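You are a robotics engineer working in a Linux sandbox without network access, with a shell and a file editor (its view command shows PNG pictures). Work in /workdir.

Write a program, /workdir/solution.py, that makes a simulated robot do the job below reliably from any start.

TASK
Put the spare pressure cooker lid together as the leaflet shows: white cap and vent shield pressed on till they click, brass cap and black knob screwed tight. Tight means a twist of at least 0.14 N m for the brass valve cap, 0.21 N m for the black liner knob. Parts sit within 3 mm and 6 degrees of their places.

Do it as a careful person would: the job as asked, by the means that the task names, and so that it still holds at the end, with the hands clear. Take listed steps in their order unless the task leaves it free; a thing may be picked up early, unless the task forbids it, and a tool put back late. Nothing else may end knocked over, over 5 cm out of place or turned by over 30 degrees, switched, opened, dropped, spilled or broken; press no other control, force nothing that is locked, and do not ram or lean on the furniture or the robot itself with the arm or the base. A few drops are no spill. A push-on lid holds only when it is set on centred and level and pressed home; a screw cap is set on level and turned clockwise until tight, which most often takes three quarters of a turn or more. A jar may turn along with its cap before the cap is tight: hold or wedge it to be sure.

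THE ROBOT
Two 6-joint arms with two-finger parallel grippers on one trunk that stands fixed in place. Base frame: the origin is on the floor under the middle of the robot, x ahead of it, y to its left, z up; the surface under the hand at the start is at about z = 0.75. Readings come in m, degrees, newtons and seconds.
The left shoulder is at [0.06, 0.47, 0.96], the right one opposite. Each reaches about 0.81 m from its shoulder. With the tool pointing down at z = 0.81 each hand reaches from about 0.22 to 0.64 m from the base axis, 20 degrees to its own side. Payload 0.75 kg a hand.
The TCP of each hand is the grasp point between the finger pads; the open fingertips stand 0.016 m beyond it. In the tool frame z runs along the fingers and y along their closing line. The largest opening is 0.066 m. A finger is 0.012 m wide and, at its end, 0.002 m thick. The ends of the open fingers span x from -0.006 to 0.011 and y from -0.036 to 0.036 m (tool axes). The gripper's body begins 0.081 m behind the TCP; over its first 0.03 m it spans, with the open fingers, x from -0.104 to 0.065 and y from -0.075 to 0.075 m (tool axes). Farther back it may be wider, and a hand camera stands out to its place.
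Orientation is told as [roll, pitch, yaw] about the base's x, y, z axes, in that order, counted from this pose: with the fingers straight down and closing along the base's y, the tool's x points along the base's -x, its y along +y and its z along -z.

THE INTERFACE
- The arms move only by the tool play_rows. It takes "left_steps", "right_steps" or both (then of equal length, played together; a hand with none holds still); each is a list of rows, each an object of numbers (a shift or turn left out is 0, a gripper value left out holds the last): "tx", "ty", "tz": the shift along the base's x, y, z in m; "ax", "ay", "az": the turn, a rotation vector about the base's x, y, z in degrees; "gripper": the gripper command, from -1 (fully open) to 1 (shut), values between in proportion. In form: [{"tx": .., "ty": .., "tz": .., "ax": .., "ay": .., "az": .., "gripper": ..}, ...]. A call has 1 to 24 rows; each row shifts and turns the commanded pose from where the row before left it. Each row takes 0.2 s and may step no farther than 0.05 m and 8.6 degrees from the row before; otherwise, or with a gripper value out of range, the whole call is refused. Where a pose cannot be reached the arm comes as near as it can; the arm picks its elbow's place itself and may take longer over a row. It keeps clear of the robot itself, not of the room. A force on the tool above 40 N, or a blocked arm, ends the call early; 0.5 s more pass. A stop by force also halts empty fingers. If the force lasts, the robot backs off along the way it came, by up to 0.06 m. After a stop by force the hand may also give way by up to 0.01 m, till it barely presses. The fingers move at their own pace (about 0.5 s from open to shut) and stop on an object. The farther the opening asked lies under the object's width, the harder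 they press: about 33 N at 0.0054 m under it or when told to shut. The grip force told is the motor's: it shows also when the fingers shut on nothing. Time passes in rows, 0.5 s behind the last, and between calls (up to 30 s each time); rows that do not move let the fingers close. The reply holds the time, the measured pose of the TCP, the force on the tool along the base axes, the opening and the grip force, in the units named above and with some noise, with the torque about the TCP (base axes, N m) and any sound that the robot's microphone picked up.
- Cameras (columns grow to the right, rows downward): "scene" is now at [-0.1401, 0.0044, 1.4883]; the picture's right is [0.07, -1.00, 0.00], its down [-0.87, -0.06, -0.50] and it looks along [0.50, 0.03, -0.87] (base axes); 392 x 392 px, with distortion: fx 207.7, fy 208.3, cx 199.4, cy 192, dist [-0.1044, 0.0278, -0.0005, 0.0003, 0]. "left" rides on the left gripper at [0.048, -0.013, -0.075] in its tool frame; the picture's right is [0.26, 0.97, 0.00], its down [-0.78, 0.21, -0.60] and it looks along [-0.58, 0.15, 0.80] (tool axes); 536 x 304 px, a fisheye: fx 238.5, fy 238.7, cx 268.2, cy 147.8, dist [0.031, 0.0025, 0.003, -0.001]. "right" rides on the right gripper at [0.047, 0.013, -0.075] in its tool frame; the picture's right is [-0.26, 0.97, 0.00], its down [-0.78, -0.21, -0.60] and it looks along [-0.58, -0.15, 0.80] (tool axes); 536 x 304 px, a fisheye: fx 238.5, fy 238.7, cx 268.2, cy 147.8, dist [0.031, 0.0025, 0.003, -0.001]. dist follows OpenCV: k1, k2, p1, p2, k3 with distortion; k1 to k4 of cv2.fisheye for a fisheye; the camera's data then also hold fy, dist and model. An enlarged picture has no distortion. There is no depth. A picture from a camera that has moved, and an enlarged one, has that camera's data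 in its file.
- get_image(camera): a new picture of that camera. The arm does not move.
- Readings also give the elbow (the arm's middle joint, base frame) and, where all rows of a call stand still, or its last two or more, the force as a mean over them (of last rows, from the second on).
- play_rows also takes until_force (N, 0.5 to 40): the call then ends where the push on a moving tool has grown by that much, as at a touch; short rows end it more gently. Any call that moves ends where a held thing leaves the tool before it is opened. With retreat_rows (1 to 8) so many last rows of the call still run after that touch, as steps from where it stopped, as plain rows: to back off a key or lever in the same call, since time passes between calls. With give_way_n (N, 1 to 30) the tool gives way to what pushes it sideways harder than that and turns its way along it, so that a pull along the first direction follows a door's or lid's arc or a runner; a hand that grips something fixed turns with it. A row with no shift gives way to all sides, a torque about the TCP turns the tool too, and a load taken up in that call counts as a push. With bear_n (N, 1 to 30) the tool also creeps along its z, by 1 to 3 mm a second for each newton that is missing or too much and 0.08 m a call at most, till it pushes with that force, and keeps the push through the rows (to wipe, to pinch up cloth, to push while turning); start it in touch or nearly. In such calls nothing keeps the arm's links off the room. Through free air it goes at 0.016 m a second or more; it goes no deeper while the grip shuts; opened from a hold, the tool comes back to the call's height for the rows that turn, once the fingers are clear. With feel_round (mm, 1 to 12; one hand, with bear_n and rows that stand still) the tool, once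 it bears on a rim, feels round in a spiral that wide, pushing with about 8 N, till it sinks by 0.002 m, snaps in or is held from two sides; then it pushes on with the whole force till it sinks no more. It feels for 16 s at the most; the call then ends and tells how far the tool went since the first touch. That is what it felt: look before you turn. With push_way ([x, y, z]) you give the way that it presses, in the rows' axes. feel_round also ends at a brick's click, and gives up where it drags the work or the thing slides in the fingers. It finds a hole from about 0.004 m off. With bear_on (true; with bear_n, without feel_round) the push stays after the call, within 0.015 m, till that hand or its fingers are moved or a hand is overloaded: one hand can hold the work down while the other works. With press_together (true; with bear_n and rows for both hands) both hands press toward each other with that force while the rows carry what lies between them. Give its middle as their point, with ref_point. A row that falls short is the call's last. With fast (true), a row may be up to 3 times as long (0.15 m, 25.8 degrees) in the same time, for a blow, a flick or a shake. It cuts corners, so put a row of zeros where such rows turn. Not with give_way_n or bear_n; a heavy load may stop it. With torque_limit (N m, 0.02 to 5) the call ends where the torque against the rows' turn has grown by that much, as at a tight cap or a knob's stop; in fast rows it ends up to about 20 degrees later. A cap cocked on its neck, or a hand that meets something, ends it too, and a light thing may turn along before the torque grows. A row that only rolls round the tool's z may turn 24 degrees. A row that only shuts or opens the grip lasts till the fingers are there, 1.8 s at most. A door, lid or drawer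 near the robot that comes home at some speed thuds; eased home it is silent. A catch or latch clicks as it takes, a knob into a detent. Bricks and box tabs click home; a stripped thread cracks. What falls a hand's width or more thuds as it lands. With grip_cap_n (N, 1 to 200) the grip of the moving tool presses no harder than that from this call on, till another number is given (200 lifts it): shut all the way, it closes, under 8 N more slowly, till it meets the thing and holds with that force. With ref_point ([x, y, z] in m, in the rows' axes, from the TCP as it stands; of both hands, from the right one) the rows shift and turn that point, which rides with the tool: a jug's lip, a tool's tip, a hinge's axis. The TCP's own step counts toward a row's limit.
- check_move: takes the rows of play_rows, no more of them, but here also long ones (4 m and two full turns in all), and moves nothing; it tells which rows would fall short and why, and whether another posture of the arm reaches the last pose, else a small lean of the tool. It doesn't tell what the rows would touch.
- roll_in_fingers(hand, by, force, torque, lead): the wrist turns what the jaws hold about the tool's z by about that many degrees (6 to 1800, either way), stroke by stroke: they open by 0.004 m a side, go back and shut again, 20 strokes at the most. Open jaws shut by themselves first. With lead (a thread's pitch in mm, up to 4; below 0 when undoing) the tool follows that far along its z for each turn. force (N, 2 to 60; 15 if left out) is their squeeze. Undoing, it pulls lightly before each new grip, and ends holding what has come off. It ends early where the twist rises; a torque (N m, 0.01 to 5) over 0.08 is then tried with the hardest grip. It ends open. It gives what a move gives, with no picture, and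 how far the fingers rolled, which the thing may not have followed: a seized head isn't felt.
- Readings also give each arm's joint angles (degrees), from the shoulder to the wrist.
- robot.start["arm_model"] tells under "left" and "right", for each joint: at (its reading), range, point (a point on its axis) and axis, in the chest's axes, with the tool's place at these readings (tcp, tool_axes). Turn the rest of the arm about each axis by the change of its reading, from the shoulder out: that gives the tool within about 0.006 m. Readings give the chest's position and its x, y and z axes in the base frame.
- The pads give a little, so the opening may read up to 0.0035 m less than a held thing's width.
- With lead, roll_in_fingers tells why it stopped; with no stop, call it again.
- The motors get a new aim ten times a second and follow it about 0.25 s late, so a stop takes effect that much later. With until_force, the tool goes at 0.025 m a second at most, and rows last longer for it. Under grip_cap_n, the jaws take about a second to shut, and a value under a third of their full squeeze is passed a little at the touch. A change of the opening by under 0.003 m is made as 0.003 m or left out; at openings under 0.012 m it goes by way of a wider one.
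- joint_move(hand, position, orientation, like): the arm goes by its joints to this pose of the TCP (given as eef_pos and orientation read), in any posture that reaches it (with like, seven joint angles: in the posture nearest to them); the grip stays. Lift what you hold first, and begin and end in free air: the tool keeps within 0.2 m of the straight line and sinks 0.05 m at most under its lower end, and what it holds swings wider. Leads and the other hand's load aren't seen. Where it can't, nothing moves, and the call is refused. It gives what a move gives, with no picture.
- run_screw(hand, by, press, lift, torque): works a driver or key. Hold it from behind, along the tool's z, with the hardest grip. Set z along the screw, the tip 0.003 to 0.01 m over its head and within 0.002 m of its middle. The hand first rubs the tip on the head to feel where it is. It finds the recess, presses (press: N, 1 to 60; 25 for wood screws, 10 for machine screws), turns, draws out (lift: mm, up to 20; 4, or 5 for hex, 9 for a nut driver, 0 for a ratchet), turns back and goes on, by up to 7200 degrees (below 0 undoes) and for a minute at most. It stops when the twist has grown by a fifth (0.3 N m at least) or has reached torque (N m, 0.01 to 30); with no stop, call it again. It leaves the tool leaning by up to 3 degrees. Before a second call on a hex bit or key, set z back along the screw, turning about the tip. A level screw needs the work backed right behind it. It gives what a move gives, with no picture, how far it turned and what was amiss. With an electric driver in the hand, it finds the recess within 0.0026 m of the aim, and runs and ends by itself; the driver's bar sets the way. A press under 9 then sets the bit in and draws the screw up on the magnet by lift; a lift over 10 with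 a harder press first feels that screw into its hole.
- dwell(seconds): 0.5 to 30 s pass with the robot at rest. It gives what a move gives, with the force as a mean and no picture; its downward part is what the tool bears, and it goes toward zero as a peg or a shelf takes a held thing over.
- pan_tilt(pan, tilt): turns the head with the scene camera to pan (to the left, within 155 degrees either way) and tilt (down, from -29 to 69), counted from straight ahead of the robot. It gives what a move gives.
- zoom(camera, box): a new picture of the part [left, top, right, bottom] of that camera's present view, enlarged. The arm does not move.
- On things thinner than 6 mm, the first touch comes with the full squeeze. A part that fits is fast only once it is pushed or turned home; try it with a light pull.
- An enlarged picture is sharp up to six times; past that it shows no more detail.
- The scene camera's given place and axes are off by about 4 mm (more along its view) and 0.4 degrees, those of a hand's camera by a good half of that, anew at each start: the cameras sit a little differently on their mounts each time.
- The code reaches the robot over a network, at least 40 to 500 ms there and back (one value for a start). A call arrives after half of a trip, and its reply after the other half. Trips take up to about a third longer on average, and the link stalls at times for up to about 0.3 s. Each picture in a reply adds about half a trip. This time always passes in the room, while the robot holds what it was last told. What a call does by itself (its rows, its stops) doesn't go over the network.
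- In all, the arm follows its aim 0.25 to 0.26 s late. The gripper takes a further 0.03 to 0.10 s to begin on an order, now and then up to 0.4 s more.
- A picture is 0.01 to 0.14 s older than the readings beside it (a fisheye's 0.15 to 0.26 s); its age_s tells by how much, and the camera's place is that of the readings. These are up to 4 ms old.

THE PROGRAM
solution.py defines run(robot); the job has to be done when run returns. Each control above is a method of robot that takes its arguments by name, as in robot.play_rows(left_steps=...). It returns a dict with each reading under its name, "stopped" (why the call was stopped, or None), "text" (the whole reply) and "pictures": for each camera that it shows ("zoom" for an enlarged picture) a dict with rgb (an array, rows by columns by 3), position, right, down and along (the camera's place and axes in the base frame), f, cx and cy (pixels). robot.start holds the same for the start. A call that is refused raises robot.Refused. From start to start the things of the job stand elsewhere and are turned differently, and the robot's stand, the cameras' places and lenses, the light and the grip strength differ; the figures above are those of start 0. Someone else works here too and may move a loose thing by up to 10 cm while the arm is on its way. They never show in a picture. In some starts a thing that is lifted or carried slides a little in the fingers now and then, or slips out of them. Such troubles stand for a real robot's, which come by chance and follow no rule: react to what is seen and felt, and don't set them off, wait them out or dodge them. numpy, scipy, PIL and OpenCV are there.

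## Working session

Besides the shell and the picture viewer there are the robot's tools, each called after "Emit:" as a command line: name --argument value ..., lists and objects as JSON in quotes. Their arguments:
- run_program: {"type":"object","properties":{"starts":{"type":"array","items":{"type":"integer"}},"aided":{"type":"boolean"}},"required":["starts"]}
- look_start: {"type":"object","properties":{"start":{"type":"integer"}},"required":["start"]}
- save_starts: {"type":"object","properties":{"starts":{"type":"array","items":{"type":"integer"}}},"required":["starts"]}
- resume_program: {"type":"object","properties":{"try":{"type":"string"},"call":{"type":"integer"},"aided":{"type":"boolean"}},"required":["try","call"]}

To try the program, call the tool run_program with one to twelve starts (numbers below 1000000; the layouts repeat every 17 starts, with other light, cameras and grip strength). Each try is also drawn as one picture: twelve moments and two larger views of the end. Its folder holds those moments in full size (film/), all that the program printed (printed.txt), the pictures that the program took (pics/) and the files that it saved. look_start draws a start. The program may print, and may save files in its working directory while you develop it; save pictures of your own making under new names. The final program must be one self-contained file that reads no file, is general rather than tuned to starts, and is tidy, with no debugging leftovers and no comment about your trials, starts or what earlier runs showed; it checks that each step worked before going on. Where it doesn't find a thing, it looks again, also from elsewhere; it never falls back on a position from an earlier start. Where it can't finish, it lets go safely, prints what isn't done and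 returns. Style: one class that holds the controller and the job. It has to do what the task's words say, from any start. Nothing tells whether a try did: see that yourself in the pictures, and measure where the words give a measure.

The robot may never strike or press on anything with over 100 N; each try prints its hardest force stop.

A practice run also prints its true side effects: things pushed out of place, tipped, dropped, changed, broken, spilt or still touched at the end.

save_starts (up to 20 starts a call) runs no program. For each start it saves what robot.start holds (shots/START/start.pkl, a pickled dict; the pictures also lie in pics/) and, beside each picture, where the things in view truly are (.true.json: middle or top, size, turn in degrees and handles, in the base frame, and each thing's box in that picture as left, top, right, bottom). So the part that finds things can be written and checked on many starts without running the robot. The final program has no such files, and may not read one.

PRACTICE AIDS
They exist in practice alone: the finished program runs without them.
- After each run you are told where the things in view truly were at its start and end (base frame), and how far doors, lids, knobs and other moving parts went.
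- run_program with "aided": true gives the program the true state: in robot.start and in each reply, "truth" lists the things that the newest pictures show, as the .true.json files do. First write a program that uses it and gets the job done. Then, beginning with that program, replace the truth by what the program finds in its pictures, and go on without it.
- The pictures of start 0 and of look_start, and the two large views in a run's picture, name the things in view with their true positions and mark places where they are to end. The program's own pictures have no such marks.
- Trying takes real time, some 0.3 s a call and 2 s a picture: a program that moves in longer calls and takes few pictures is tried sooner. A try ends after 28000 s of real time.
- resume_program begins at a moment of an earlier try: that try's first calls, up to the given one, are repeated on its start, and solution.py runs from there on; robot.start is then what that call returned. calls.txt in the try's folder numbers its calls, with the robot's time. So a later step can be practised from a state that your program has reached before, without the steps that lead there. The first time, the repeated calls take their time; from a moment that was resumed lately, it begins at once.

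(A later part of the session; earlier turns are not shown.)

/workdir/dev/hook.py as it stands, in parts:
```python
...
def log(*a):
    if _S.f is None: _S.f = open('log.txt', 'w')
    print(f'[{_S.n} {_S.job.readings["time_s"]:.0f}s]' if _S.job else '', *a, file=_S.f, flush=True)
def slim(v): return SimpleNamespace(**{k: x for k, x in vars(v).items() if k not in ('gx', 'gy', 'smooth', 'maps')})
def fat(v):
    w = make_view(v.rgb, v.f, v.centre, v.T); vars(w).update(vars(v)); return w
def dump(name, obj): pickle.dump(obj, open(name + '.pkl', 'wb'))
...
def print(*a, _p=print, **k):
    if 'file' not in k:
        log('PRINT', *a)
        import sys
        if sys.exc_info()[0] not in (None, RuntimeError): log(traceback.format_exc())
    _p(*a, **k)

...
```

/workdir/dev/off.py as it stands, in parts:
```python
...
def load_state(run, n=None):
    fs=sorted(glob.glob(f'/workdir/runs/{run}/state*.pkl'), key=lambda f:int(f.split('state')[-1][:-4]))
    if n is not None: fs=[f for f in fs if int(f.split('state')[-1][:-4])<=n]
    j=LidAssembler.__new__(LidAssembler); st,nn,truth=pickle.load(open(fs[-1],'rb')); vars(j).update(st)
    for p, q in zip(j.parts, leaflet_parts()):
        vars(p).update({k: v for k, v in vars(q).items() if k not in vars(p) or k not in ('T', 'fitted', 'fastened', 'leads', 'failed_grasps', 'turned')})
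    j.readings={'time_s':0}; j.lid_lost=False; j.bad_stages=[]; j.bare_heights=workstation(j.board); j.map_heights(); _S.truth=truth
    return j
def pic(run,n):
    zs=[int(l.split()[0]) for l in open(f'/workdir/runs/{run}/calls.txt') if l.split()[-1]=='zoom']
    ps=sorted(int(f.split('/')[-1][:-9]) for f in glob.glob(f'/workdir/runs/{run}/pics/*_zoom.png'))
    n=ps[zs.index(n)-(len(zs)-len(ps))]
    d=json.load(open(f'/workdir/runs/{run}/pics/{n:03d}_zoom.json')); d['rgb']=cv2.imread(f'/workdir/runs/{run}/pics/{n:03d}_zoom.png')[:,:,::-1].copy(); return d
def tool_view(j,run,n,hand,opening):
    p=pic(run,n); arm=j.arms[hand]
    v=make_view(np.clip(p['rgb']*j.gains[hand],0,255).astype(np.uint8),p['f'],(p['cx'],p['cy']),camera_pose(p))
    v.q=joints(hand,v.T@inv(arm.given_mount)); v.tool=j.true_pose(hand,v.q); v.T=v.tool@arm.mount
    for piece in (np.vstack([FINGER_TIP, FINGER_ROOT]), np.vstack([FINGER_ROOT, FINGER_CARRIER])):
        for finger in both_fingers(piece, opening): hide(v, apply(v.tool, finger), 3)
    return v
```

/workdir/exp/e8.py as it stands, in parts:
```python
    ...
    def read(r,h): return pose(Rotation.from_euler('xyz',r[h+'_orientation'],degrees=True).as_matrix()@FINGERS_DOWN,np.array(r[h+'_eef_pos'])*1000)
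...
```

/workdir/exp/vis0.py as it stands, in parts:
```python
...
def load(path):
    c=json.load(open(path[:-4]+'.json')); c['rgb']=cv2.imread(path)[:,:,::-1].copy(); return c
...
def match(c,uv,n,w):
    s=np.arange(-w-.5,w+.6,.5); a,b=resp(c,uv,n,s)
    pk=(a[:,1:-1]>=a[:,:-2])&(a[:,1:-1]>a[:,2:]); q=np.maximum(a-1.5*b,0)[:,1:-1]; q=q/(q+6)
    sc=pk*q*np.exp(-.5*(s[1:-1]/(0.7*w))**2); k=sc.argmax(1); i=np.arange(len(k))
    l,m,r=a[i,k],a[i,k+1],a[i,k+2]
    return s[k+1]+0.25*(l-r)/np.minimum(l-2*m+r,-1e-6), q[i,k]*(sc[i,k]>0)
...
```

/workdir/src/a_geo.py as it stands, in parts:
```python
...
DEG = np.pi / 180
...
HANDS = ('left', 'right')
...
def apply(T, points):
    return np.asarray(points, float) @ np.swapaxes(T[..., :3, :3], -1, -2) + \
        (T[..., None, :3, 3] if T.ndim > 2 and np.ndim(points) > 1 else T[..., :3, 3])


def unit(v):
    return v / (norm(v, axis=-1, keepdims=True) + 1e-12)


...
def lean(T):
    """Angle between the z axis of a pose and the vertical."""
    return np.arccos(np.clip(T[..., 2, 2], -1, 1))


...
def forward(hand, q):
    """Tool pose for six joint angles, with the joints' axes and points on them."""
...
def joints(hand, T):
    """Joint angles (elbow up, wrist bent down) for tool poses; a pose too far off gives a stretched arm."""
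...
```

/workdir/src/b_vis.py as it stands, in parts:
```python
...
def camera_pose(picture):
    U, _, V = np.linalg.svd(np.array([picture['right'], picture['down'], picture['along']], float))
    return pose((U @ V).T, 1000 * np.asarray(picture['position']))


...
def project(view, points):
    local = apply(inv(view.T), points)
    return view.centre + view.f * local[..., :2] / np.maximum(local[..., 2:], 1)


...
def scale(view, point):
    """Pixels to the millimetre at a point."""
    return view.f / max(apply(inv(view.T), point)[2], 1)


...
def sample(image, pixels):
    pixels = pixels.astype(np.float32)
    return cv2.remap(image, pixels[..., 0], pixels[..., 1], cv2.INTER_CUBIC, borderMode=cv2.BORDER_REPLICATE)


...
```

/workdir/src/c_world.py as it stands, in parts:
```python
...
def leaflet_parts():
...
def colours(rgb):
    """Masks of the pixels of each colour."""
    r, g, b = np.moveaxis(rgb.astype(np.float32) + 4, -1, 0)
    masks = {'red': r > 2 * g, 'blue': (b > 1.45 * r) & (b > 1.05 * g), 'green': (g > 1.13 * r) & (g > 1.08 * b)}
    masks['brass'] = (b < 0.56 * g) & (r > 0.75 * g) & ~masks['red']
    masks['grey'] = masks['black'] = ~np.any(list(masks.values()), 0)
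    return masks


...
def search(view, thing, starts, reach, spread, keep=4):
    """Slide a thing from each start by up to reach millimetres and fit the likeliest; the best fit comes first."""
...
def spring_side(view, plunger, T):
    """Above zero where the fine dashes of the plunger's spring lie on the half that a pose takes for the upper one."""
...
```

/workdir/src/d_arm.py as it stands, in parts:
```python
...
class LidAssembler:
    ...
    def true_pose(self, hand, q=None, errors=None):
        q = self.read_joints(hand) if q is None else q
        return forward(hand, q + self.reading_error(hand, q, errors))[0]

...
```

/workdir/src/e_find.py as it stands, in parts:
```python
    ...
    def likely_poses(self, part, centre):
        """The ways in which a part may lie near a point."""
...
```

View /workdir/tmp/m.png

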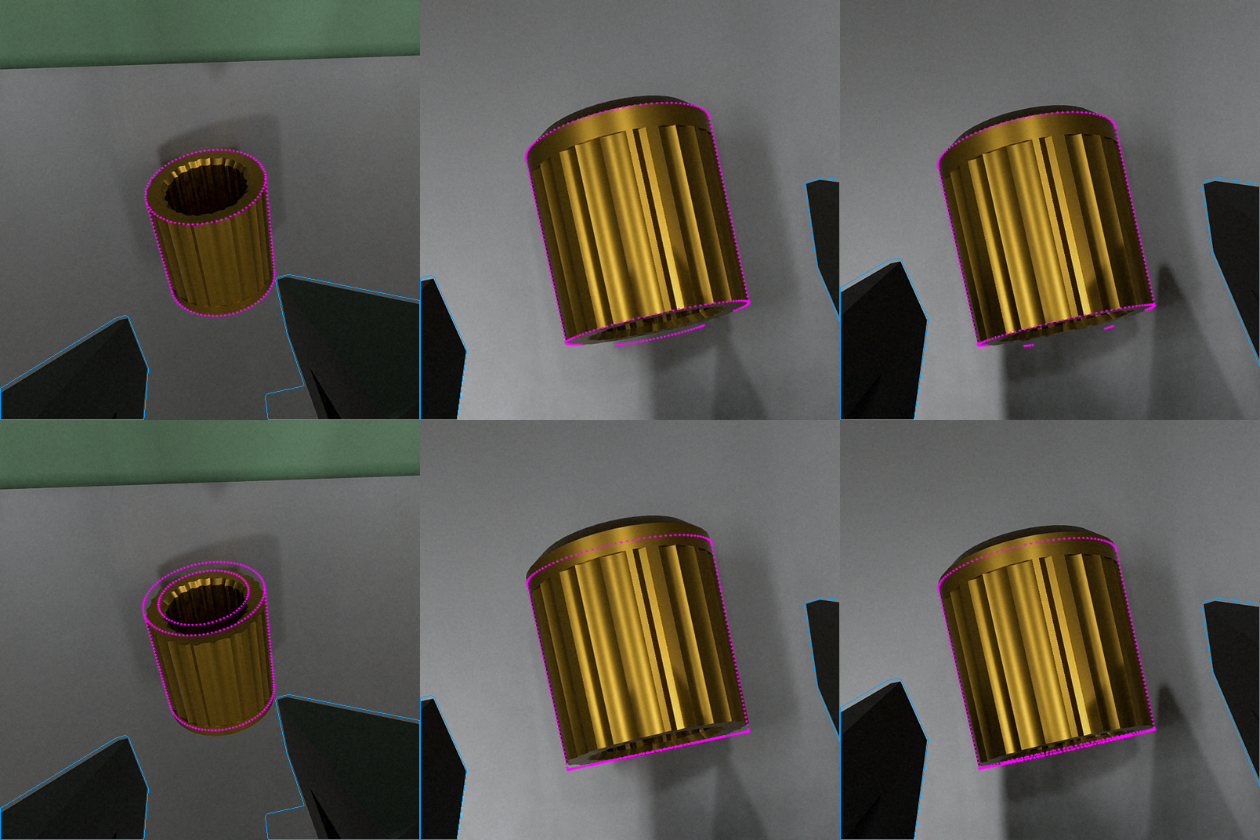

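```bash
cd /workdir; cat > tmp/collect.py <<'EOF'
exec(open('/workdir/dev/off.py').read())
import re, os
out=[]
runs=sorted(os.path.basename(r) for r in glob.glob('/workdir/runs/03[359]_start*'))
for run in runs[int(sys.argv[1])::2]:
    try: j=load_state(run,135)
    except Exception as e: continue
    P={p.name:p for p in j.parts}
    for l in open(f'/workdir/runs/{run}/log.txt'):
        m=re.match(r'\[(\d+) \d+s\] inspect (.*) True \[([^]]*)\] lean (\S+) .*?tilt (\d+)',l)
        if not m or m[2] in ('sealing ring','liner plate','red float'): continue
        n=int(m[1]); pp=P[m[2]]; c=np.array(m[3].split(),float)
        p=pic(run,n); T=camera_pose(p)
        def miss(h):
            q=joints(h,T@inv(j.arms[h].given_mount)); t=j.true_pose(h,q)@j.arms[h].mount
            f=forward(h,q)[0]; 
            return abs(norm(np.cross(c-t[:3,3],t[:3,2]))) + 5*norm(f[:3,3]-(T@inv(j.arms[h].given_mount))[:3,3])
        best=None
        for hand in HANDS:
            if miss(hand)>60: continue
            v=tool_view(j,run,n,hand,20)
            v.hidden[:]=0
            fits=search(v,pp,j.likely_poses(pp,c),10,[20,20,4,6*DEG,6*DEG,10*DEG],6)
            if best is None or fits[0].score>best[1][0].score: best=v,fits
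        if best is None: continue
        v,fits=best
        out.append(dict(run=run,n=n,name=pp.name,view=slim(v),fits=[(f.score,f.T) for f in fits],tilt=int(m[5]),lean=float(m[4])))
    print(run,len(out),flush=True)
pickle.dump(out,open(f'/workdir/tmp/insp{sys.argv[1]}.pkl','wb'))
EOF
cd tmp; (python3 collect.py 0 > c0.txt 2>&1 &) ; timeout 560 python3 collect.py 1 | tail -2; sleep 10; tail -2 c0.txt
```

```text
039_start116 193
039_start77 204
039_start114 199
039_start118 210
```

```bash
cd /workdir; cat > tmp/hollow.py <<'EOF'
exec(open('/workdir/dev/off.py').read())
D=pickle.load(open('insp0.pkl','rb'))+pickle.load(open('insp1.pkl','rb'))
P={p.name:p for p in leaflet_parts()}
def feats(v,pp,T):
    eye=apply(inv(T),v.T[:3,3]); top=eye[2]>pp.height/2
    z=pp.shape[0].profile[:,1].max() if top else 0
    if pp.name=='brass cap' and top: z=27.5
    r0=pp.shape[0].profile[0,0]
    a,r=np.meshgrid(np.linspace(0,2*np.pi,60,endpoint=False),np.linspace(0.1,0.85,12)*r0)
    px=project(v,apply(T,np.dstack([r*np.cos(a),r*np.sin(a),0*r+z])))
    inner=sample(v.smooth,px).mean(2)
    g=np.hypot(norm(sample(v.gx,px),axis=2),norm(sample(v.gy,px),axis=2))*scale(v,T[:3,3])
    a,r=np.meshgrid(np.linspace(0,2*np.pi,60,endpoint=False),np.linspace(r0+0.6,min(r0+2.5,pp.radius-0.6),3))
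    ring=sample(v.smooth,project(v,apply(T,np.dstack([r*np.cos(a),r*np.sin(a),0*r+z])))).mean(2)
    return top, abs(unit(eye-pp.middle)[2]), np.median(inner)/np.median(ring), np.percentile(inner,20)/np.median(ring), np.mean(g)/np.median(ring)
rows={}
for d in D:
    pp=P[d['name']]; v=fat(d['view']); s,T=d['fits'][0]
    if s<0.4: continue
    if pp.name=='plunger':
        rows.setdefault('plunger',[]).append((d['run'],d['n'],d['tilt'],round(spring_side(v,pp,T)*(np.sign(T[2,2]) if d['tilt']<45 else 1),2))); continue
    rival=max([x for x,U in d['fits'] if U[:3,2]@T[:3,2]<-0.8],default=0)
    rows.setdefault(pp.name,[]).append((d['run'],d['n'],d['tilt'],round(lean(T)/DEG),round(s,2),round(rival,2),*np.round(feats(v,pp,T),2)))
print('plunger standing',sorted(r[3] for r in rows['plunger'] if r[2]<45)); print('lying',[r for r in rows['plunger'] if r[2]>=45])
for k,R in rows.items():
    if k=='plunger': continue
    print(k,len(R))
    up=np.array([r[4:] for r in R if r[2]<10 and r[3]<20],float)
    print('  upright: min/med/max',up.min(0),np.median(up,0),up.max(0),sep='\n     ')
    for r in sorted((r for r in R if not (r[2]<10 and r[3]<20)),key=lambda r:(r[6],r[7])): print('  ',*r)
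EOF
cd tmp; python3 hollow.py | sed 's/np.float64//g; s/np.float32//g'
```

```text
plunger standing [(1.3), (1.68), (1.68), (1.76), (1.99), (2.01), (2.03), (2.13), (2.13), (2.22), (2.24), (2.26), (2.27), (2.27), (2.32), (2.36), (2.39), (2.42), (2.42), (2.42), (2.48), (2.52), (2.53), (2.53), (2.58), (2.67), (2.67), (2.67), (2.71), (2.72), (2.74), (2.74), (2.75), (2.76), (2.83), (2.85), (2.85), (2.9), (2.91), (2.97), (2.97), (3.07), (3.08), (3.1), (3.16), (3.19), (3.22), (3.31), (3.34), (3.39), (3.39), (3.4), (3.48), (3.6), (3.71), (3.81), (3.81), (3.89), (3.98), (4.17), (4.17), (4.39), (4.64), (5.0), (5.33)]
lying [('033_start71', 62, 90, (4.57)), ('033_start71', 152, 90, (4.63)), ('033_start77', 64, 90, (-3.18)), ('033_start77', 155, 90, (3.9)), ('033_start77', 165, 90, (4.18)), ('033_start77', 176, 90, (3.95)), ('033_start77', 186, 90, (4.06)), ('033_start77', 196, 90, (4.13)), ('033_start77', 206, 90, (4.0)), ('033_start77', 216, 90, (3.85)), ('033_start77', 226, 90, (4.01)), ('035_start77', 64, 90, (-3.04)), ('035_start77', 163, 90, (4.31)), ('035_start94', 65, 90, (4.66)), ('035_start94', 168, 90, (4.57)), ('039_start105', 63, 90, (4.52)), ('039_start105', 177, 90, (4.41)), ('039_start77', 64, 90, (-3.17)), ('039_start77', 159, 90, (3.75))]
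black knob 71
  upright: min/med/max
     [0.61 0.52 1.   0.68 0.98 0.97 0.02]
     [0.69 0.59 1.   0.79 1.   0.99 0.04]
     [0.8  0.67 1.   0.89 1.01 1.01 0.09]
   035_start87 67 180 179 0.53 0.37 0.0 0.79 0.34 0.33 0.16
   035_start87 573 180 180 0.52 0.41 0.0 0.8 0.35 0.34 0.15
   033_start80 635 35 35 0.66 0.4 1.0 0.46 1.0 0.99 0.03
   033_start79 62 30 30 0.67 0.46 1.0 0.49 0.99 0.98 0.08
   039_start113 65 30 30 0.64 0.43 1.0 0.54 1.0 0.99 0.06
   033_start79 616 29 29 0.66 0.48 1.0 0.56 1.0 0.98 0.09
   039_start114 62 35 36 0.63 0.37 1.0 0.56 1.0 0.99 0.07
   039_start113 583 30 30 0.65 0.47 1.0 0.57 1.0 0.99 0.08
   039_start114 576 35 35 0.63 0.45 1.0 0.59 1.0 0.99 0.06
   035_start87 597 90 90 0.64 0.53 1.0 0.61 1.0 0.97 0.17
   035_start84 63 32 32 0.62 0.49 1.0 0.97 1.0 0.98 0.03
   039_start118 68 32 32 0.63 0.52 1.0 0.97 1.0 0.98 0.07
   033_start84 63 32 32 0.61 0.56 1.0 0.97 1.0 0.99 0.03
   039_start118 546 32 31 0.65 0.55 1.0 0.98 1.0 0.99 0.07
vent shield 91
  upright: min/med/max
     [0.57 0.   1.   0.67 0.78 0.74 0.  ]
     [0.7  0.39 1.   0.79 1.26 1.26 0.02]
     [0.84 0.47 1.   0.81 1.45 1.45 0.07]
   035_start84 343 90 90 0.66 0.52 0.0 0.27 0.69 0.62 0.2
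   033_start84 71 90 90 0.67 0.42 0.0 0.27 0.67 0.61 0.21
   033_start84 391 90 90 0.66 0.42 0.0 0.27 0.68 0.6 0.22
   035_start84 78 90 90 0.68 0.53 0.0 0.28 0.67 0.61 0.22
   039_start118 84 90 90 0.68 0.51 0.0 0.3 0.65 0.59 0.2
   035_start84 367 90 90 0.67 0.44 0.0 0.36 0.64 0.58 0.23
   039_start118 393 90 90 0.68 0.52 0.0 0.38 0.63 0.56 0.24
   033_start68 447 90 90 0.61 0.52 0.0 0.6 0.72 0.61 0.2
   033_start68 200 180 180 0.59 0.42 0.0 0.77 0.61 0.55 0.19
   033_start68 221 180 180 0.58 0.42 0.0 0.77 0.61 0.55 0.19
   033_start68 89 180 180 0.59 0.42 0.0 0.78 0.62 0.55 0.19
   039_start102 74 180 180 0.58 0.4 0.0 0.78 0.6 0.53 0.18
   039_start102 192 180 180 0.59 0.4 0.0 0.78 0.6 0.54 0.18
   039_start102 211 180 180 0.59 0.41 0.0 0.78 0.61 0.54 0.17
   039_start105 72 0 158 0.48 0.26 1.0 0.08 1.09 1.06 1.45
   033_start68 425 90 90 0.7 0.25 1.0 0.49 1.06 1.05 0.01
   033_start84 417 90 91 0.65 0.31 1.0 0.57 0.92 0.9 0.02
   039_start102 421 90 90 0.63 0 1.0 0.57 0.96 0.95 0.02
brass cap 85
  upright: min/med/max
     [0.67 0.5  1.   0.66 1.11 0.96 0.09]
     [0.73 0.56 1.   0.79 1.25 1.08 0.13]
     [0.79 0.61 1.   0.88 1.47 1.24 0.19]
   033_start82 286 90 90 0.64 0.48 0.0 0.21 0.71 0.65 0.41
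   035_start76 69 90 89 0.63 0.53 0.0 0.27 0.59 0.5 0.45
   035_start76 264 90 89 0.63 0.53 0.0 0.28 0.63 0.52 0.5
   035_start93 72 90 89 0.59 0.58 0.0 0.4 0.56 0.49 0.35
   039_start100 214 90 90 0.58 0.43 1.0 0.17 0.96 0.95 0.12
   035_start100 232 90 90 0.59 0.42 1.0 0.18 0.95 0.93 0.13
   035_start100 64 90 90 0.61 0.45 1.0 0.19 0.94 0.93 0.13
   039_start100 64 90 90 0.6 0.44 1.0 0.19 0.95 0.93 0.13
   033_start76 83 90 90 0.61 0.33 1.0 0.28 0.91 0.85 0.2
   033_start76 224 90 90 0.6 0.31 1.0 0.28 0.9 0.84 0.2
   035_start78 283 28 27 0.65 0 1.0 0.4 0.95 0.91 0.1
   035_start77 267 27 27 0.68 0.52 1.0 0.42 0.93 0.88 0.1
   035_start77 325 26 26 0.68 0 1.0 0.43 0.94 0.89 0.1
   035_start93 254 90 90 0.55 0.37 1.0 0.44 1.05 1.01 0.1
   035_start95 253 25 25 0.63 0.48 1.0 0.48 0.99 0.97 0.08
   035_start94 329 25 25 0.67 0.51 1.0 0.55 0.97 0.95 0.07
   035_start87 76 90 90 0.63 0.48 1.0 0.57 0.98 0.91 0.09
   035_start87 232 90 90 0.63 0.49 1.0 0.57 0.99 0.92 0.09
   035_start77 212 90 90 0.65 0.5 1.0 0.58 1.04 0.98 0.08
   035_start94 70 90 90 0.67 0.51 1.0 0.58 1.01 0.97 0.06
   039_start116 67 90 90 0.65 0.56 1.0 0.58 0.65 0.57 0.47
   033_start82 63 90 91 0.63 0.54 1.0 0.59 0.58 0.53 0.33
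   039_start77 217 90 90 0.66 0.51 1.0 0.59 1.05 0.99 0.09
   035_start100 255 90 90 0.67 0.52 1.0 0.6 0.93 0.87 0.11
   039_start100 240 90 90 0.67 0.51 1.0 0.6 0.92 0.88 0.11
   039_start116 280 90 91 0.64 0.55 1.0 0.6 0.63 0.56 0.39
   035_start77 69 90 90 0.67 0.51 1.0 0.61 1.06 0.99 0.09
   039_start77 69 90 90 0.66 0.5 1.0 0.61 1.04 0.98 0.08
   033_start77 69 90 90 0.67 0.52 1.0 0.62 1.05 0.99 0.09
   033_start78 334 89 90 0.7 0.52 1.0 0.62 1.01 0.96 0.06
   035_start94 236 90 90 0.71 0.54 1.0 0.62 1.0 0.97 0.05
   035_start95 197 89 90 0.67 0.51 1.0 0.63 1.08 1.02 0.06
   033_start78 255 89 90 0.7 0.53 1.0 0.63 1.02 0.97 0.06
   033_start78 289 89 89 0.69 0.54 1.0 0.63 1.01 0.97 0.06
   033_start78 300 89 90 0.7 0.53 1.0 0.63 1.01 0.96 0.05
   033_start78 312 89 90 0.69 0.53 1.0 0.63 1.01 0.97 0.06
   033_start78 323 89 90 0.68 0.53 1.0 0.63 1.01 0.96 0.06
   035_start78 215 89 90 0.7 0.54 1.0 0.63 1.01 0.97 0.06
   033_start78 266 89 89 0.69 0.53 1.0 0.64 1.01 0.97 0.06
   033_start78 278 89 90 0.69 0.52 1.0 0.64 1.01 0.96 0.06
   035_start95 75 89 88 0.72 0.18 1.0 0.71 1.05 0.97 0.1
   033_start78 75 89 88 0.74 0 1.0 0.71 1.03 0.97 0.05
   035_start78 75 89 88 0.73 0 1.0 0.71 1.03 0.97 0.05
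white cap 81
  upright: min/med/max
     [0.62 0.   1.   0.65 1.06 1.04 0.01]
     [0.71 0.47 1.   0.78 1.09 1.08 0.01]
     [0.78 0.54 1.   0.89 1.12 1.11 0.03]
   039_start109 88 90 88 0.68 0 0.0 0.59 0.9 0.85 0.1
   039_start109 137 90 88 0.68 0 0.0 0.59 0.89 0.85 0.1
   033_start75 121 90 89 0.71 0.59 0.0 0.6 0.81 0.79 0.11
   033_start75 79 90 89 0.71 0.58 0.0 0.61 0.82 0.8 0.11
   033_start82 73 180 180 0.76 0.62 0.0 0.76 0.72 0.7 0.09
   033_start82 146 180 180 0.75 0.61 0.0 0.78 0.72 0.7 0.09
   035_start87 83 180 180 0.76 0.59 0.0 0.78 0.69 0.67 0.08
   035_start87 125 180 180 0.76 0.6 0.0 0.78 0.69 0.67 0.08
   039_start116 77 180 180 0.78 0.62 0.0 0.78 0.68 0.67 0.09
   035_start98 77 180 180 0.77 0.61 0.0 0.79 0.68 0.66 0.08
   039_start116 179 180 180 0.77 0.62 0.0 0.79 0.67 0.66 0.09
   035_start98 119 180 180 0.76 0.6 0.0 0.8 0.68 0.66 0.08
   039_start103 73 90 90 0.64 0 1.0 0.3 0.82 0.81 0.04
   033_start69 74 90 90 0.64 0 1.0 0.32 0.83 0.82 0.05
   039_start103 119 90 90 0.65 0 1.0 0.33 0.81 0.8 0.04
   033_start69 120 90 90 0.62 0 1.0 0.34 0.87 0.86 0.04
   033_start82 170 90 90 0.65 0 1.0 0.38 0.77 0.76 0.05
   033_start75 149 90 90 0.67 0 1.0 0.4 0.87 0.86 0.02
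   039_start109 188 90 90 0.6 0.31 1.0 0.48 0.91 0.9 0.03
   039_start103 150 90 90 0.63 0.33 1.0 0.49 0.95 0.95 0.03
   033_start69 150 90 92 0.7 0 1.0 0.49 0.8 0.79 0.04
   039_start109 158 90 90 0.62 0.34 1.0 0.53 0.9 0.89 0.03
   035_start98 143 90 90 0.66 0.36 1.0 0.59 0.96 0.95 0.02
   035_start87 150 90 90 0.65 0.35 1.0 0.61 0.96 0.94 0.02
```

```bash
cd /workdir && wc -l src/*.py && cat src/0_head.py src/a_geo.py src/b_vis.py
```

```text
   10 src/0_head.py
  107 src/a_geo.py
  253 src/b_vis.py
  262 src/c_world.py
   87 src/c_zplan.py
  347 src/d_arm.py
  267 src/e_find.py
  272 src/f_handle.py
  261 src/g_job.py
    4 src/z_run.py
 1870 total
"""Assemble the spare pressure cooker lid in the order of its leaflet."""
from types import SimpleNamespace

import cv2
import numpy as np
from numpy.linalg import inv, norm
from scipy.ndimage import maximum_filter1d
from scipy.optimize import least_squares
from scipy.spatial.transform import Rotation

# Lengths are in millimetres and angles in radians; poses are 4 x 4 matrices in the base frame.

DEG = np.pi / 180
UP = np.array([0.0, 0.0, 1.0])
HANDS = ('left', 'right')

SHOULDER = {'left': np.array([60.0, 470.0, 960.0]), 'right': np.array([60.0, -470.0, 960.0])}
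UPPER_ARM = np.array([59.55, 0.0, 300.0])
FOREARM, WRIST_TO_TCP = 300.0, 199.7
FINGERS_DOWN = np.diag([-1.0, 1.0, -1.0])


def turn(axis, angle):
    """Rotation about x, y or z (0, 1, 2); takes an array of angles too."""
    angle = np.asarray(angle, float)
    i, j = (axis + 1) % 3, (axis + 2) % 3
    R = np.zeros(angle.shape + (3, 3))
    R[..., axis, axis] = 1
    R[..., i, i] = R[..., j, j] = np.cos(angle)
    R[..., j, i], R[..., i, j] = np.sin(angle), -np.sin(angle)
    return R


def pose(R=np.eye(3), p=(0, 0, 0)):
    R, p = np.asarray(R, float), np.asarray(p, float)
    T = np.zeros(np.broadcast_shapes(R.shape[:-2], p.shape[:-1]) + (4, 4))
    T[..., :3, :3], T[..., :3, 3], T[..., 3, 3] = R, p, 1
    return T


def shift(x=0.0, y=0.0, z=0.0):
    return pose(p=(x, y, z))


def apply(T, points):
    return np.asarray(points, float) @ np.swapaxes(T[..., :3, :3], -1, -2) + \
        (T[..., None, :3, 3] if T.ndim > 2 and np.ndim(points) > 1 else T[..., :3, 3])


def unit(v):
    return v / (norm(v, axis=-1, keepdims=True) + 1e-12)


def wrap(angle):
    return (angle + np.pi) % (2 * np.pi) - np.pi


def moved(T, step, pivot=(0, 0, 0)):
    """T shifted by step[:3] and turned by the vector step[3:] about a point given in its own frame."""
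    R = Rotation.from_rotvec(step[3:]).as_matrix() @ T[:3, :3]
    return pose(R, apply(T, pivot) + step[:3] - R @ pivot)


def difference(T, T0, pivot=(0, 0, 0)):
    """The step with which moved() takes T0 to T."""
    return np.r_[apply(T, pivot) - apply(T0, pivot), Rotation.from_matrix(T[:3, :3] @ T0[:3, :3].T).as_rotvec()]


def swing(a, b):
    """The shortest rotation from direction a to direction b."""
    axis = np.cross(a, b)
    return Rotation.from_rotvec(unit(axis) * np.arctan2(norm(axis), np.dot(a, b))).as_matrix()


def lean(T):
    """Angle between the z axis of a pose and the vertical."""
    return np.arccos(np.clip(T[..., 2, 2], -1, 1))


def tool_axes(heading, tilt):
    """Fingers pointing down and by tilt toward heading, with the camera on the low side."""
    return turn(2, heading) @ turn(1, -np.asarray(tilt)) @ FINGERS_DOWN


def forward(hand, q):
    """Tool pose for six joint angles, with the joints' axes and points on them."""
    waist = turn(2, q[0])
    upper = waist @ turn(1, q[1])
    fore = upper @ turn(1, q[2] - np.pi / 2)
    rolled = fore @ turn(0, q[3])
    bent = rolled @ turn(1, q[4])
    elbow = SHOULDER[hand] + upper @ UPPER_ARM
    wrist = elbow + fore[:, 0] * FOREARM
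    T = pose(bent @ turn(0, q[5]) @ turn(1, -np.pi / 2) @ FINGERS_DOWN, wrist + bent[:, 0] * WRIST_TO_TCP)
    axes = np.array([UP, waist[:, 1], waist[:, 1], fore[:, 0], rolled[:, 1], bent[:, 0]])
    return T, axes, np.array([SHOULDER[hand], SHOULDER[hand], elbow, wrist, wrist, wrist])


def jacobian(hand, q, point=(0, 0, 0)):
    """Shift of a point of the tool, and the tool's turn, for a unit turn of each joint."""
    T, axes, origins = forward(hand, q)
    return np.c_[np.cross(axes, apply(T, point) - origins), axes].T


def joints(hand, T):
    """Joint angles (elbow up, wrist bent down) for tool poses; a pose too far off gives a stretched arm."""
    wrist = T[..., :3, 3] - WRIST_TO_TCP * T[..., :3, 2] - SHOULDER[hand]
    upper, span = norm(UPPER_ARM), norm(wrist, axis=-1)
    rise = np.arcsin(wrist[..., 2] / span)
    at_shoulder = np.arccos(np.clip((upper ** 2 + span ** 2 - FOREARM ** 2) / (2 * upper * span), -1, 1))
    at_wrist = np.arccos(np.clip((FOREARM ** 2 + span ** 2 - upper ** 2) / (2 * FOREARM * span), -1, 1))
    waist = np.arctan2(wrist[..., 1], wrist[..., 0])
    shoulder = np.arctan2(UPPER_ARM[2], UPPER_ARM[0]) - rise - at_shoulder
    fore = turn(2, waist) @ turn(1, at_wrist - rise)
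    M = np.swapaxes(fore, -1, -2) @ T[..., :3, :3] @ FINGERS_DOWN @ turn(1, np.pi / 2)
    return np.stack([waist, shoulder, np.pi / 2 - shoulder + at_wrist - rise, np.arctan2(M[..., 1, 0], -M[..., 2, 0]),
                     np.arccos(np.clip(M[..., 0, 0], -1, 1)), np.arctan2(M[..., 0, 1], M[..., 0, 2])], -1)


# Things are modelled as solids of revolution and found by laying their outlines on the edges in a picture.

# At a corner of a profile there shows its circle, the wall that follows it, or the circle where it is the silhouette.
RIM, WALL, BROW = 1, 2, 4
CELL = 0.2


def body(profile, at=(0, 0, 0)):
    """A solid of revolution; the profile runs anticlockwise as rows of radius, height and what shows."""
    profile = np.array(profile, float)
    low = profile[:, 1].min()
    corners = (profile[:, :2] - (0, low)) / CELL + 1
    filled = np.zeros(corners.max(0).astype(int)[::-1] + 3, np.uint8)
    cv2.fillPoly(filled, [np.round(corners * 16).astype(np.int32)], 1, shift=4)
    filled[:, 0] = filled[:, 1]
    return SimpleNamespace(profile=profile, at=np.array(at, float), low=low,
                           filled=cv2.erode(filled, np.ones((3, 3), np.uint8)) > 0)


def set_at(shape, at):
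    return [SimpleNamespace(**{**vars(b), 'at': b.at + at}) for b in shape]


def surface(shape, spacing):
    """Points spread over the bodies, or without a spacing only on the circles at their corners."""
    circles = []
    for b in shape:
        for start, end in zip(b.profile[:, :2], np.roll(b.profile[:, :2], -1, 0)):
            for r, z in np.linspace(start, end, int(norm(end - start) / spacing) + 1 if spacing else 1, endpoint=False):
                a = np.linspace(0, 2 * np.pi, int(2 * np.pi * r / (spacing or min(r / 4 + 0.1, 12))) + 1, endpoint=False)
                circles.append(b.at + np.c_[r * np.cos(a), r * np.sin(a), np.full_like(a, z)])
    return np.vstack(circles)


def outline(shape, eye, spacing):
    """Points and tangents of the edges of a list of bodies that are seen from an eye."""
    points, tangents = [], []
    for b in shape:
        e = eye - b.at
        for k, (r, z, shows) in enumerate(b.profile):
            if int(shows) & (RIM | BROW):
                a = np.linspace(0, 2 * np.pi, int(np.clip(2 * np.pi * r / spacing, 12, 110)), endpoint=False)
                if int(shows) & BROW:
                    facing = [dz * (e[0] * np.cos(a) + e[1] * np.sin(a) - r) - dr * (e[2] - z)
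                              for dr, dz in np.diff(b.profile[k - 1:k + 2, :2], axis=0)]
                    a = a[facing[0] * facing[1] < 0]
                points.append(b.at + np.c_[r * np.cos(a), r * np.sin(a), np.full_like(a, z)])
                tangents.append(np.c_[-np.sin(a), np.cos(a), 0 * a])
            if int(shows) & WALL:
                dr, dz = b.profile[k + 1, :2] - (r, z)
                graze = (dz * r - dr * (z - e[2])) / (dz * np.hypot(e[0], e[1]) + 1e-12)
                count = max(int(np.hypot(dr, dz) / spacing), 1)
                for side in (1, -1) if abs(graze) < 1 else ():
                    a = np.arctan2(e[1], e[0]) + side * np.arccos(graze)
                    out = np.array([np.cos(a), np.sin(a), 0])
                    along = dr * out + dz * UP
                    points.append(b.at + r * out + z * UP + (np.arange(count)[:, None] + 0.5) / count * along)
                    tangents.append(np.tile(unit(along), (count, 1)))
    points, tangents = np.vstack(points), np.vstack(tangents)
    seen = ~covered(shape, points, eye)
    return points[seen], tangents[seen]


def covered(shape, points, eye):
    """Which points have one of the bodies between them and the eye."""
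    ray = points[:, None] + unit(eye - points)[:, None] * (0.8 * np.arange(1, 41) ** 1.2)[:, None]
    hit = np.zeros(len(points), bool)
    for b in shape:
        rows, columns = b.filled.shape
        r = np.hypot(ray[..., 0] - b.at[0], ray[..., 1] - b.at[1]) / CELL + 1.5
        z = (ray[..., 2] - b.at[2] - b.low) / CELL + 1.5
        hit |= b.filled[np.clip(z.astype(int), 0, rows - 1), np.minimum(r.astype(int), columns - 1)].any(1)
    return hit


def camera_pose(picture):
    U, _, V = np.linalg.svd(np.array([picture['right'], picture['down'], picture['along']], float))
    return pose((U @ V).T, 1000 * np.asarray(picture['position']))


def make_view(rgb, f, centre, T):
    """An undistorted picture with its camera and its colour gradients."""
    smooth = cv2.GaussianBlur(np.sqrt(rgb.astype(np.float32) + 8) * 22, (0, 0), 0.8)
    return SimpleNamespace(rgb=rgb, f=f, centre=np.asarray(centre, float), T=T, smooth=smooth, maps=None,
                           gx=cv2.Sobel(smooth, -1, 1, 0, scale=1 / 8), gy=cv2.Sobel(smooth, -1, 0, 1, scale=1 / 8),
                           hidden=np.zeros(rgb.shape[:2], np.uint8))


def shrunk(view, factor):
    if factor > 0.9:
        return view
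    size = int(round(len(view.rgb) * factor))
    factor = size / len(view.rgb)
    small = make_view(cv2.resize(view.rgb, (size, size), interpolation=cv2.INTER_AREA), view.f * factor,
                      (view.centre + 0.5) * factor - 0.5, view.T)
    small.hidden = cv2.resize(view.hidden, (size, size), interpolation=cv2.INTER_NEAREST)
    return small


def project(view, points):
    local = apply(inv(view.T), points)
    return view.centre + view.f * local[..., :2] / np.maximum(local[..., 2:], 1)


def sight(view, pixels):
    """Directions in which pixels look."""
    xy = (np.asarray(pixels, float) - view.centre) / view.f
    return unit(np.concatenate([xy, np.ones_like(xy[..., :1])], -1) @ view.T[:3, :3].T)


def on_level(view, pixels, z):
    way = sight(view, pixels)
    return view.T[:3, 3] + way * (z - view.T[2, 3]) / np.minimum(way[..., 2:], -1e-3)


def scale(view, point):
    """Pixels to the millimetre at a point."""
    return view.f / max(apply(inv(view.T), point)[2], 1)


def in_picture(view, pixels, margin=3):
    return ((pixels > margin) & (pixels < len(view.rgb) - 1 - margin)).all(-1)


def shown(view, pixels):
    ok = in_picture(view, pixels)
    ok[ok] = view.hidden[pixels[ok, 1].astype(int), pixels[ok, 0].astype(int)] == 0
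    return ok


def sample(image, pixels):
    pixels = pixels.astype(np.float32)
    return cv2.remap(image, pixels[..., 0], pixels[..., 1], cv2.INTER_CUBIC, borderMode=cv2.BORDER_REPLICATE)


def hide(view, points, margin=2):
    """Mark the convex hull of points as not to be looked at."""
    hull = cv2.convexHull(np.clip(project(view, points), -9000, 9000).round().astype(np.int32))
    cv2.fillConvexPoly(view.hidden, hull, 1)
    cv2.polylines(view.hidden, [hull], True, 1, 2 * margin + 1)
    view.maps = None


def hide_skin(view, points):
    """Mask what a thing covers, given points on it that are under a millimetre apart; its holes stay open."""
    pixels = project(view, points)
    ok = in_picture(view, pixels, 0)
    if ok.any():
        dots, size = np.zeros_like(view.hidden), int(0.5 * view.f / apply(inv(view.T), points[ok])[:, 2].min()) + 2
        dots[tuple(pixels[ok].round().astype(int).T[::-1])] = 1
        view.hidden |= cv2.dilate(dots, cv2.getStructuringElement(cv2.MORPH_ELLIPSE, (2 * size + 1,) * 2))
        view.maps = None


def traced(view, shape, T, spacing):
    """The outline of a shape (bodies, or fixed points and tangents) at a pose: points, pixels and normals."""
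    if isinstance(shape, list):
        shape = outline(shape, apply(inv(T), view.T[:3, 3]), spacing)
    points = apply(T, shape[0])
    pixels = project(view, points)
    along = unit(project(view, points + 0.05 * shape[1] @ T[:3, :3].T) - pixels)
    return points, pixels, np.c_[-along[:, 1], along[:, 0]]


def strength(across, along):
    edge = np.maximum(across - 1.4 * along, 0)
    return edge / (edge + 5)


def nearest_edges(view, pixels, normals, window):
    """Offset along its normal from each pixel to the most fitting edge within a window, and its strength."""
    offsets = np.arange(-window - 0.5, window + 0.6, 0.5)
    line = pixels[:, None] + normals[:, None] * offsets[:, None]
    gx, gy = sample(view.gx, line), sample(view.gy, line)
    nx, ny = normals[:, 0, None, None], normals[:, 1, None, None]
    across = norm(gx * nx + gy * ny, axis=2)
    peak = (across[:, 1:-1] >= across[:, :-2]) & (across[:, 1:-1] > across[:, 2:])
    good = peak * strength(across, norm(gx * ny - gy * nx, axis=2))[:, 1:-1]
    k, i = (good * np.exp(-(offsets[1:-1] / window) ** 2)).argmax(1), np.arange(len(pixels))
    before, at, after = across[i, k], across[i, k + 1], across[i, k + 2]
    between = 0.25 * (before - after) / np.minimum(before - 2 * at + after, -1e-6)
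    return offsets[k + 1] + np.clip(between, -0.5, 0.5), good[i, k]


def align(views, shape, T, spread, pivot=(0, 0, 0), prior=None, windows=(6, 4, 2.5, 2)):
    """Fit the pose of a shape to edges; spread tells how far the six parts of its step from prior may go."""
    prior = T if prior is None else prior
    stiffness = np.diag(np.asarray(spread, float) ** -2.0)
    result = SimpleNamespace(T=T, score=0.0, seen=0.0, information=np.zeros((6, 6)))
    for window in windows:
        found, total = [], 0
        for view in views:
            centre = apply(T, pivot)
            points, pixels, normals = traced(view, shape, T, 4 / scale(view, centre))
            ok = shown(view, pixels)
            total += len(ok)
            if ok.sum() > 5:
                points, pixels, normals = points[ok], pixels[ok], normals[ok]
                G = np.stack([((project(view, points + 0.01 * e) - pixels) * normals).sum(1) * 100
                              for e in np.eye(3)], 1)
                found.append((np.c_[G, np.cross(points - centre, G)], *nearest_edges(view, pixels, normals, window)))
        if not found:
            return result
        J, offset, good = (np.concatenate(part) for part in zip(*found))
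        off_prior, step = difference(T, prior, pivot), np.zeros(6)
        for _ in range(6):
            weight = 0.5 * good / (1 + ((offset - J @ step) / (0.3 * window)) ** 2) ** 2
            information = J.T @ (J * weight[:, None])
            step = np.linalg.solve(information + stiffness, J.T @ (weight * offset) - stiffness @ off_prior)
        T = moved(T, step, pivot)
    support = good * np.exp(-((offset - J @ step) / 1.2) ** 2)
    return SimpleNamespace(T=T, score=support.mean(), seen=len(good) / total, information=information)


def edge_maps(view):
    """For eight directions, how much more edge there is at a pixel than round it."""
    if view.maps is None:
        view.maps = []
        for c, s in zip(np.cos(np.arange(8) * np.pi / 8), np.sin(np.arange(8) * np.pi / 8)):
            edge = strength(norm(view.gx * c + view.gy * s, axis=2), 0.85 * norm(view.gx * s - view.gy * c, axis=2))
            edge = edge.astype(np.float32) * (view.hidden == 0)
            view.maps.append(cv2.GaussianBlur(edge, (0, 0), 1.2) - 0.7 * cv2.GaussianBlur(edge, (0, 0), 5))
    return view.maps


def slide(view, shape, T, pivot, radius):
    """Slide an outline over the picture by up to radius pixels: its best fit and where the pivot then shows."""
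    centre = apply(T, pivot)
    _, pixels, normals = traced(view, shape, T, 2.5 / scale(view, centre))
    directions = np.round(np.arctan2(normals[:, 1], normals[:, 0]) / (np.pi / 8)).astype(int) % 8
    maps, size = edge_maps(view), 2 * radius + 1
    votes = np.zeros((size, size), np.float32)
    for (u, v), k in zip(np.round(pixels).astype(int) - radius, directions):
        patch = maps[k][max(v, 0):max(v + size, 0), max(u, 0):max(u + size, 0)]
        votes[max(-v, 0):max(-v, 0) + patch.shape[0], max(-u, 0):max(-u, 0) + patch.shape[1]] += patch
    v, u = np.unravel_index(votes.argmax(), votes.shape)
    return votes.max() / len(pixels), project(view, centre) + (u - radius, v - radius)


def slid_level(view, shape, T, pivot, radius):
    """The score and the pose of slide() for a thing that keeps its height."""
    score, pixel = slide(view, shape, T, pivot, radius)
    centre = apply(T, pivot)
    return score, pose(p=on_level(view, pixel, centre[2]) - centre) @ T


def slid_round(view, shape, T, pivot, radius):
    """The score and the pose of slide() for a camera that may be turned."""
    score, pixel = slide(view, shape, T, pivot, radius)
    eye = view.T[:3, 3]
    return score, pose(swing(unit(apply(T, pivot) - eye), sight(view, pixel)), eye) @ pose(p=-eye) @ T
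```

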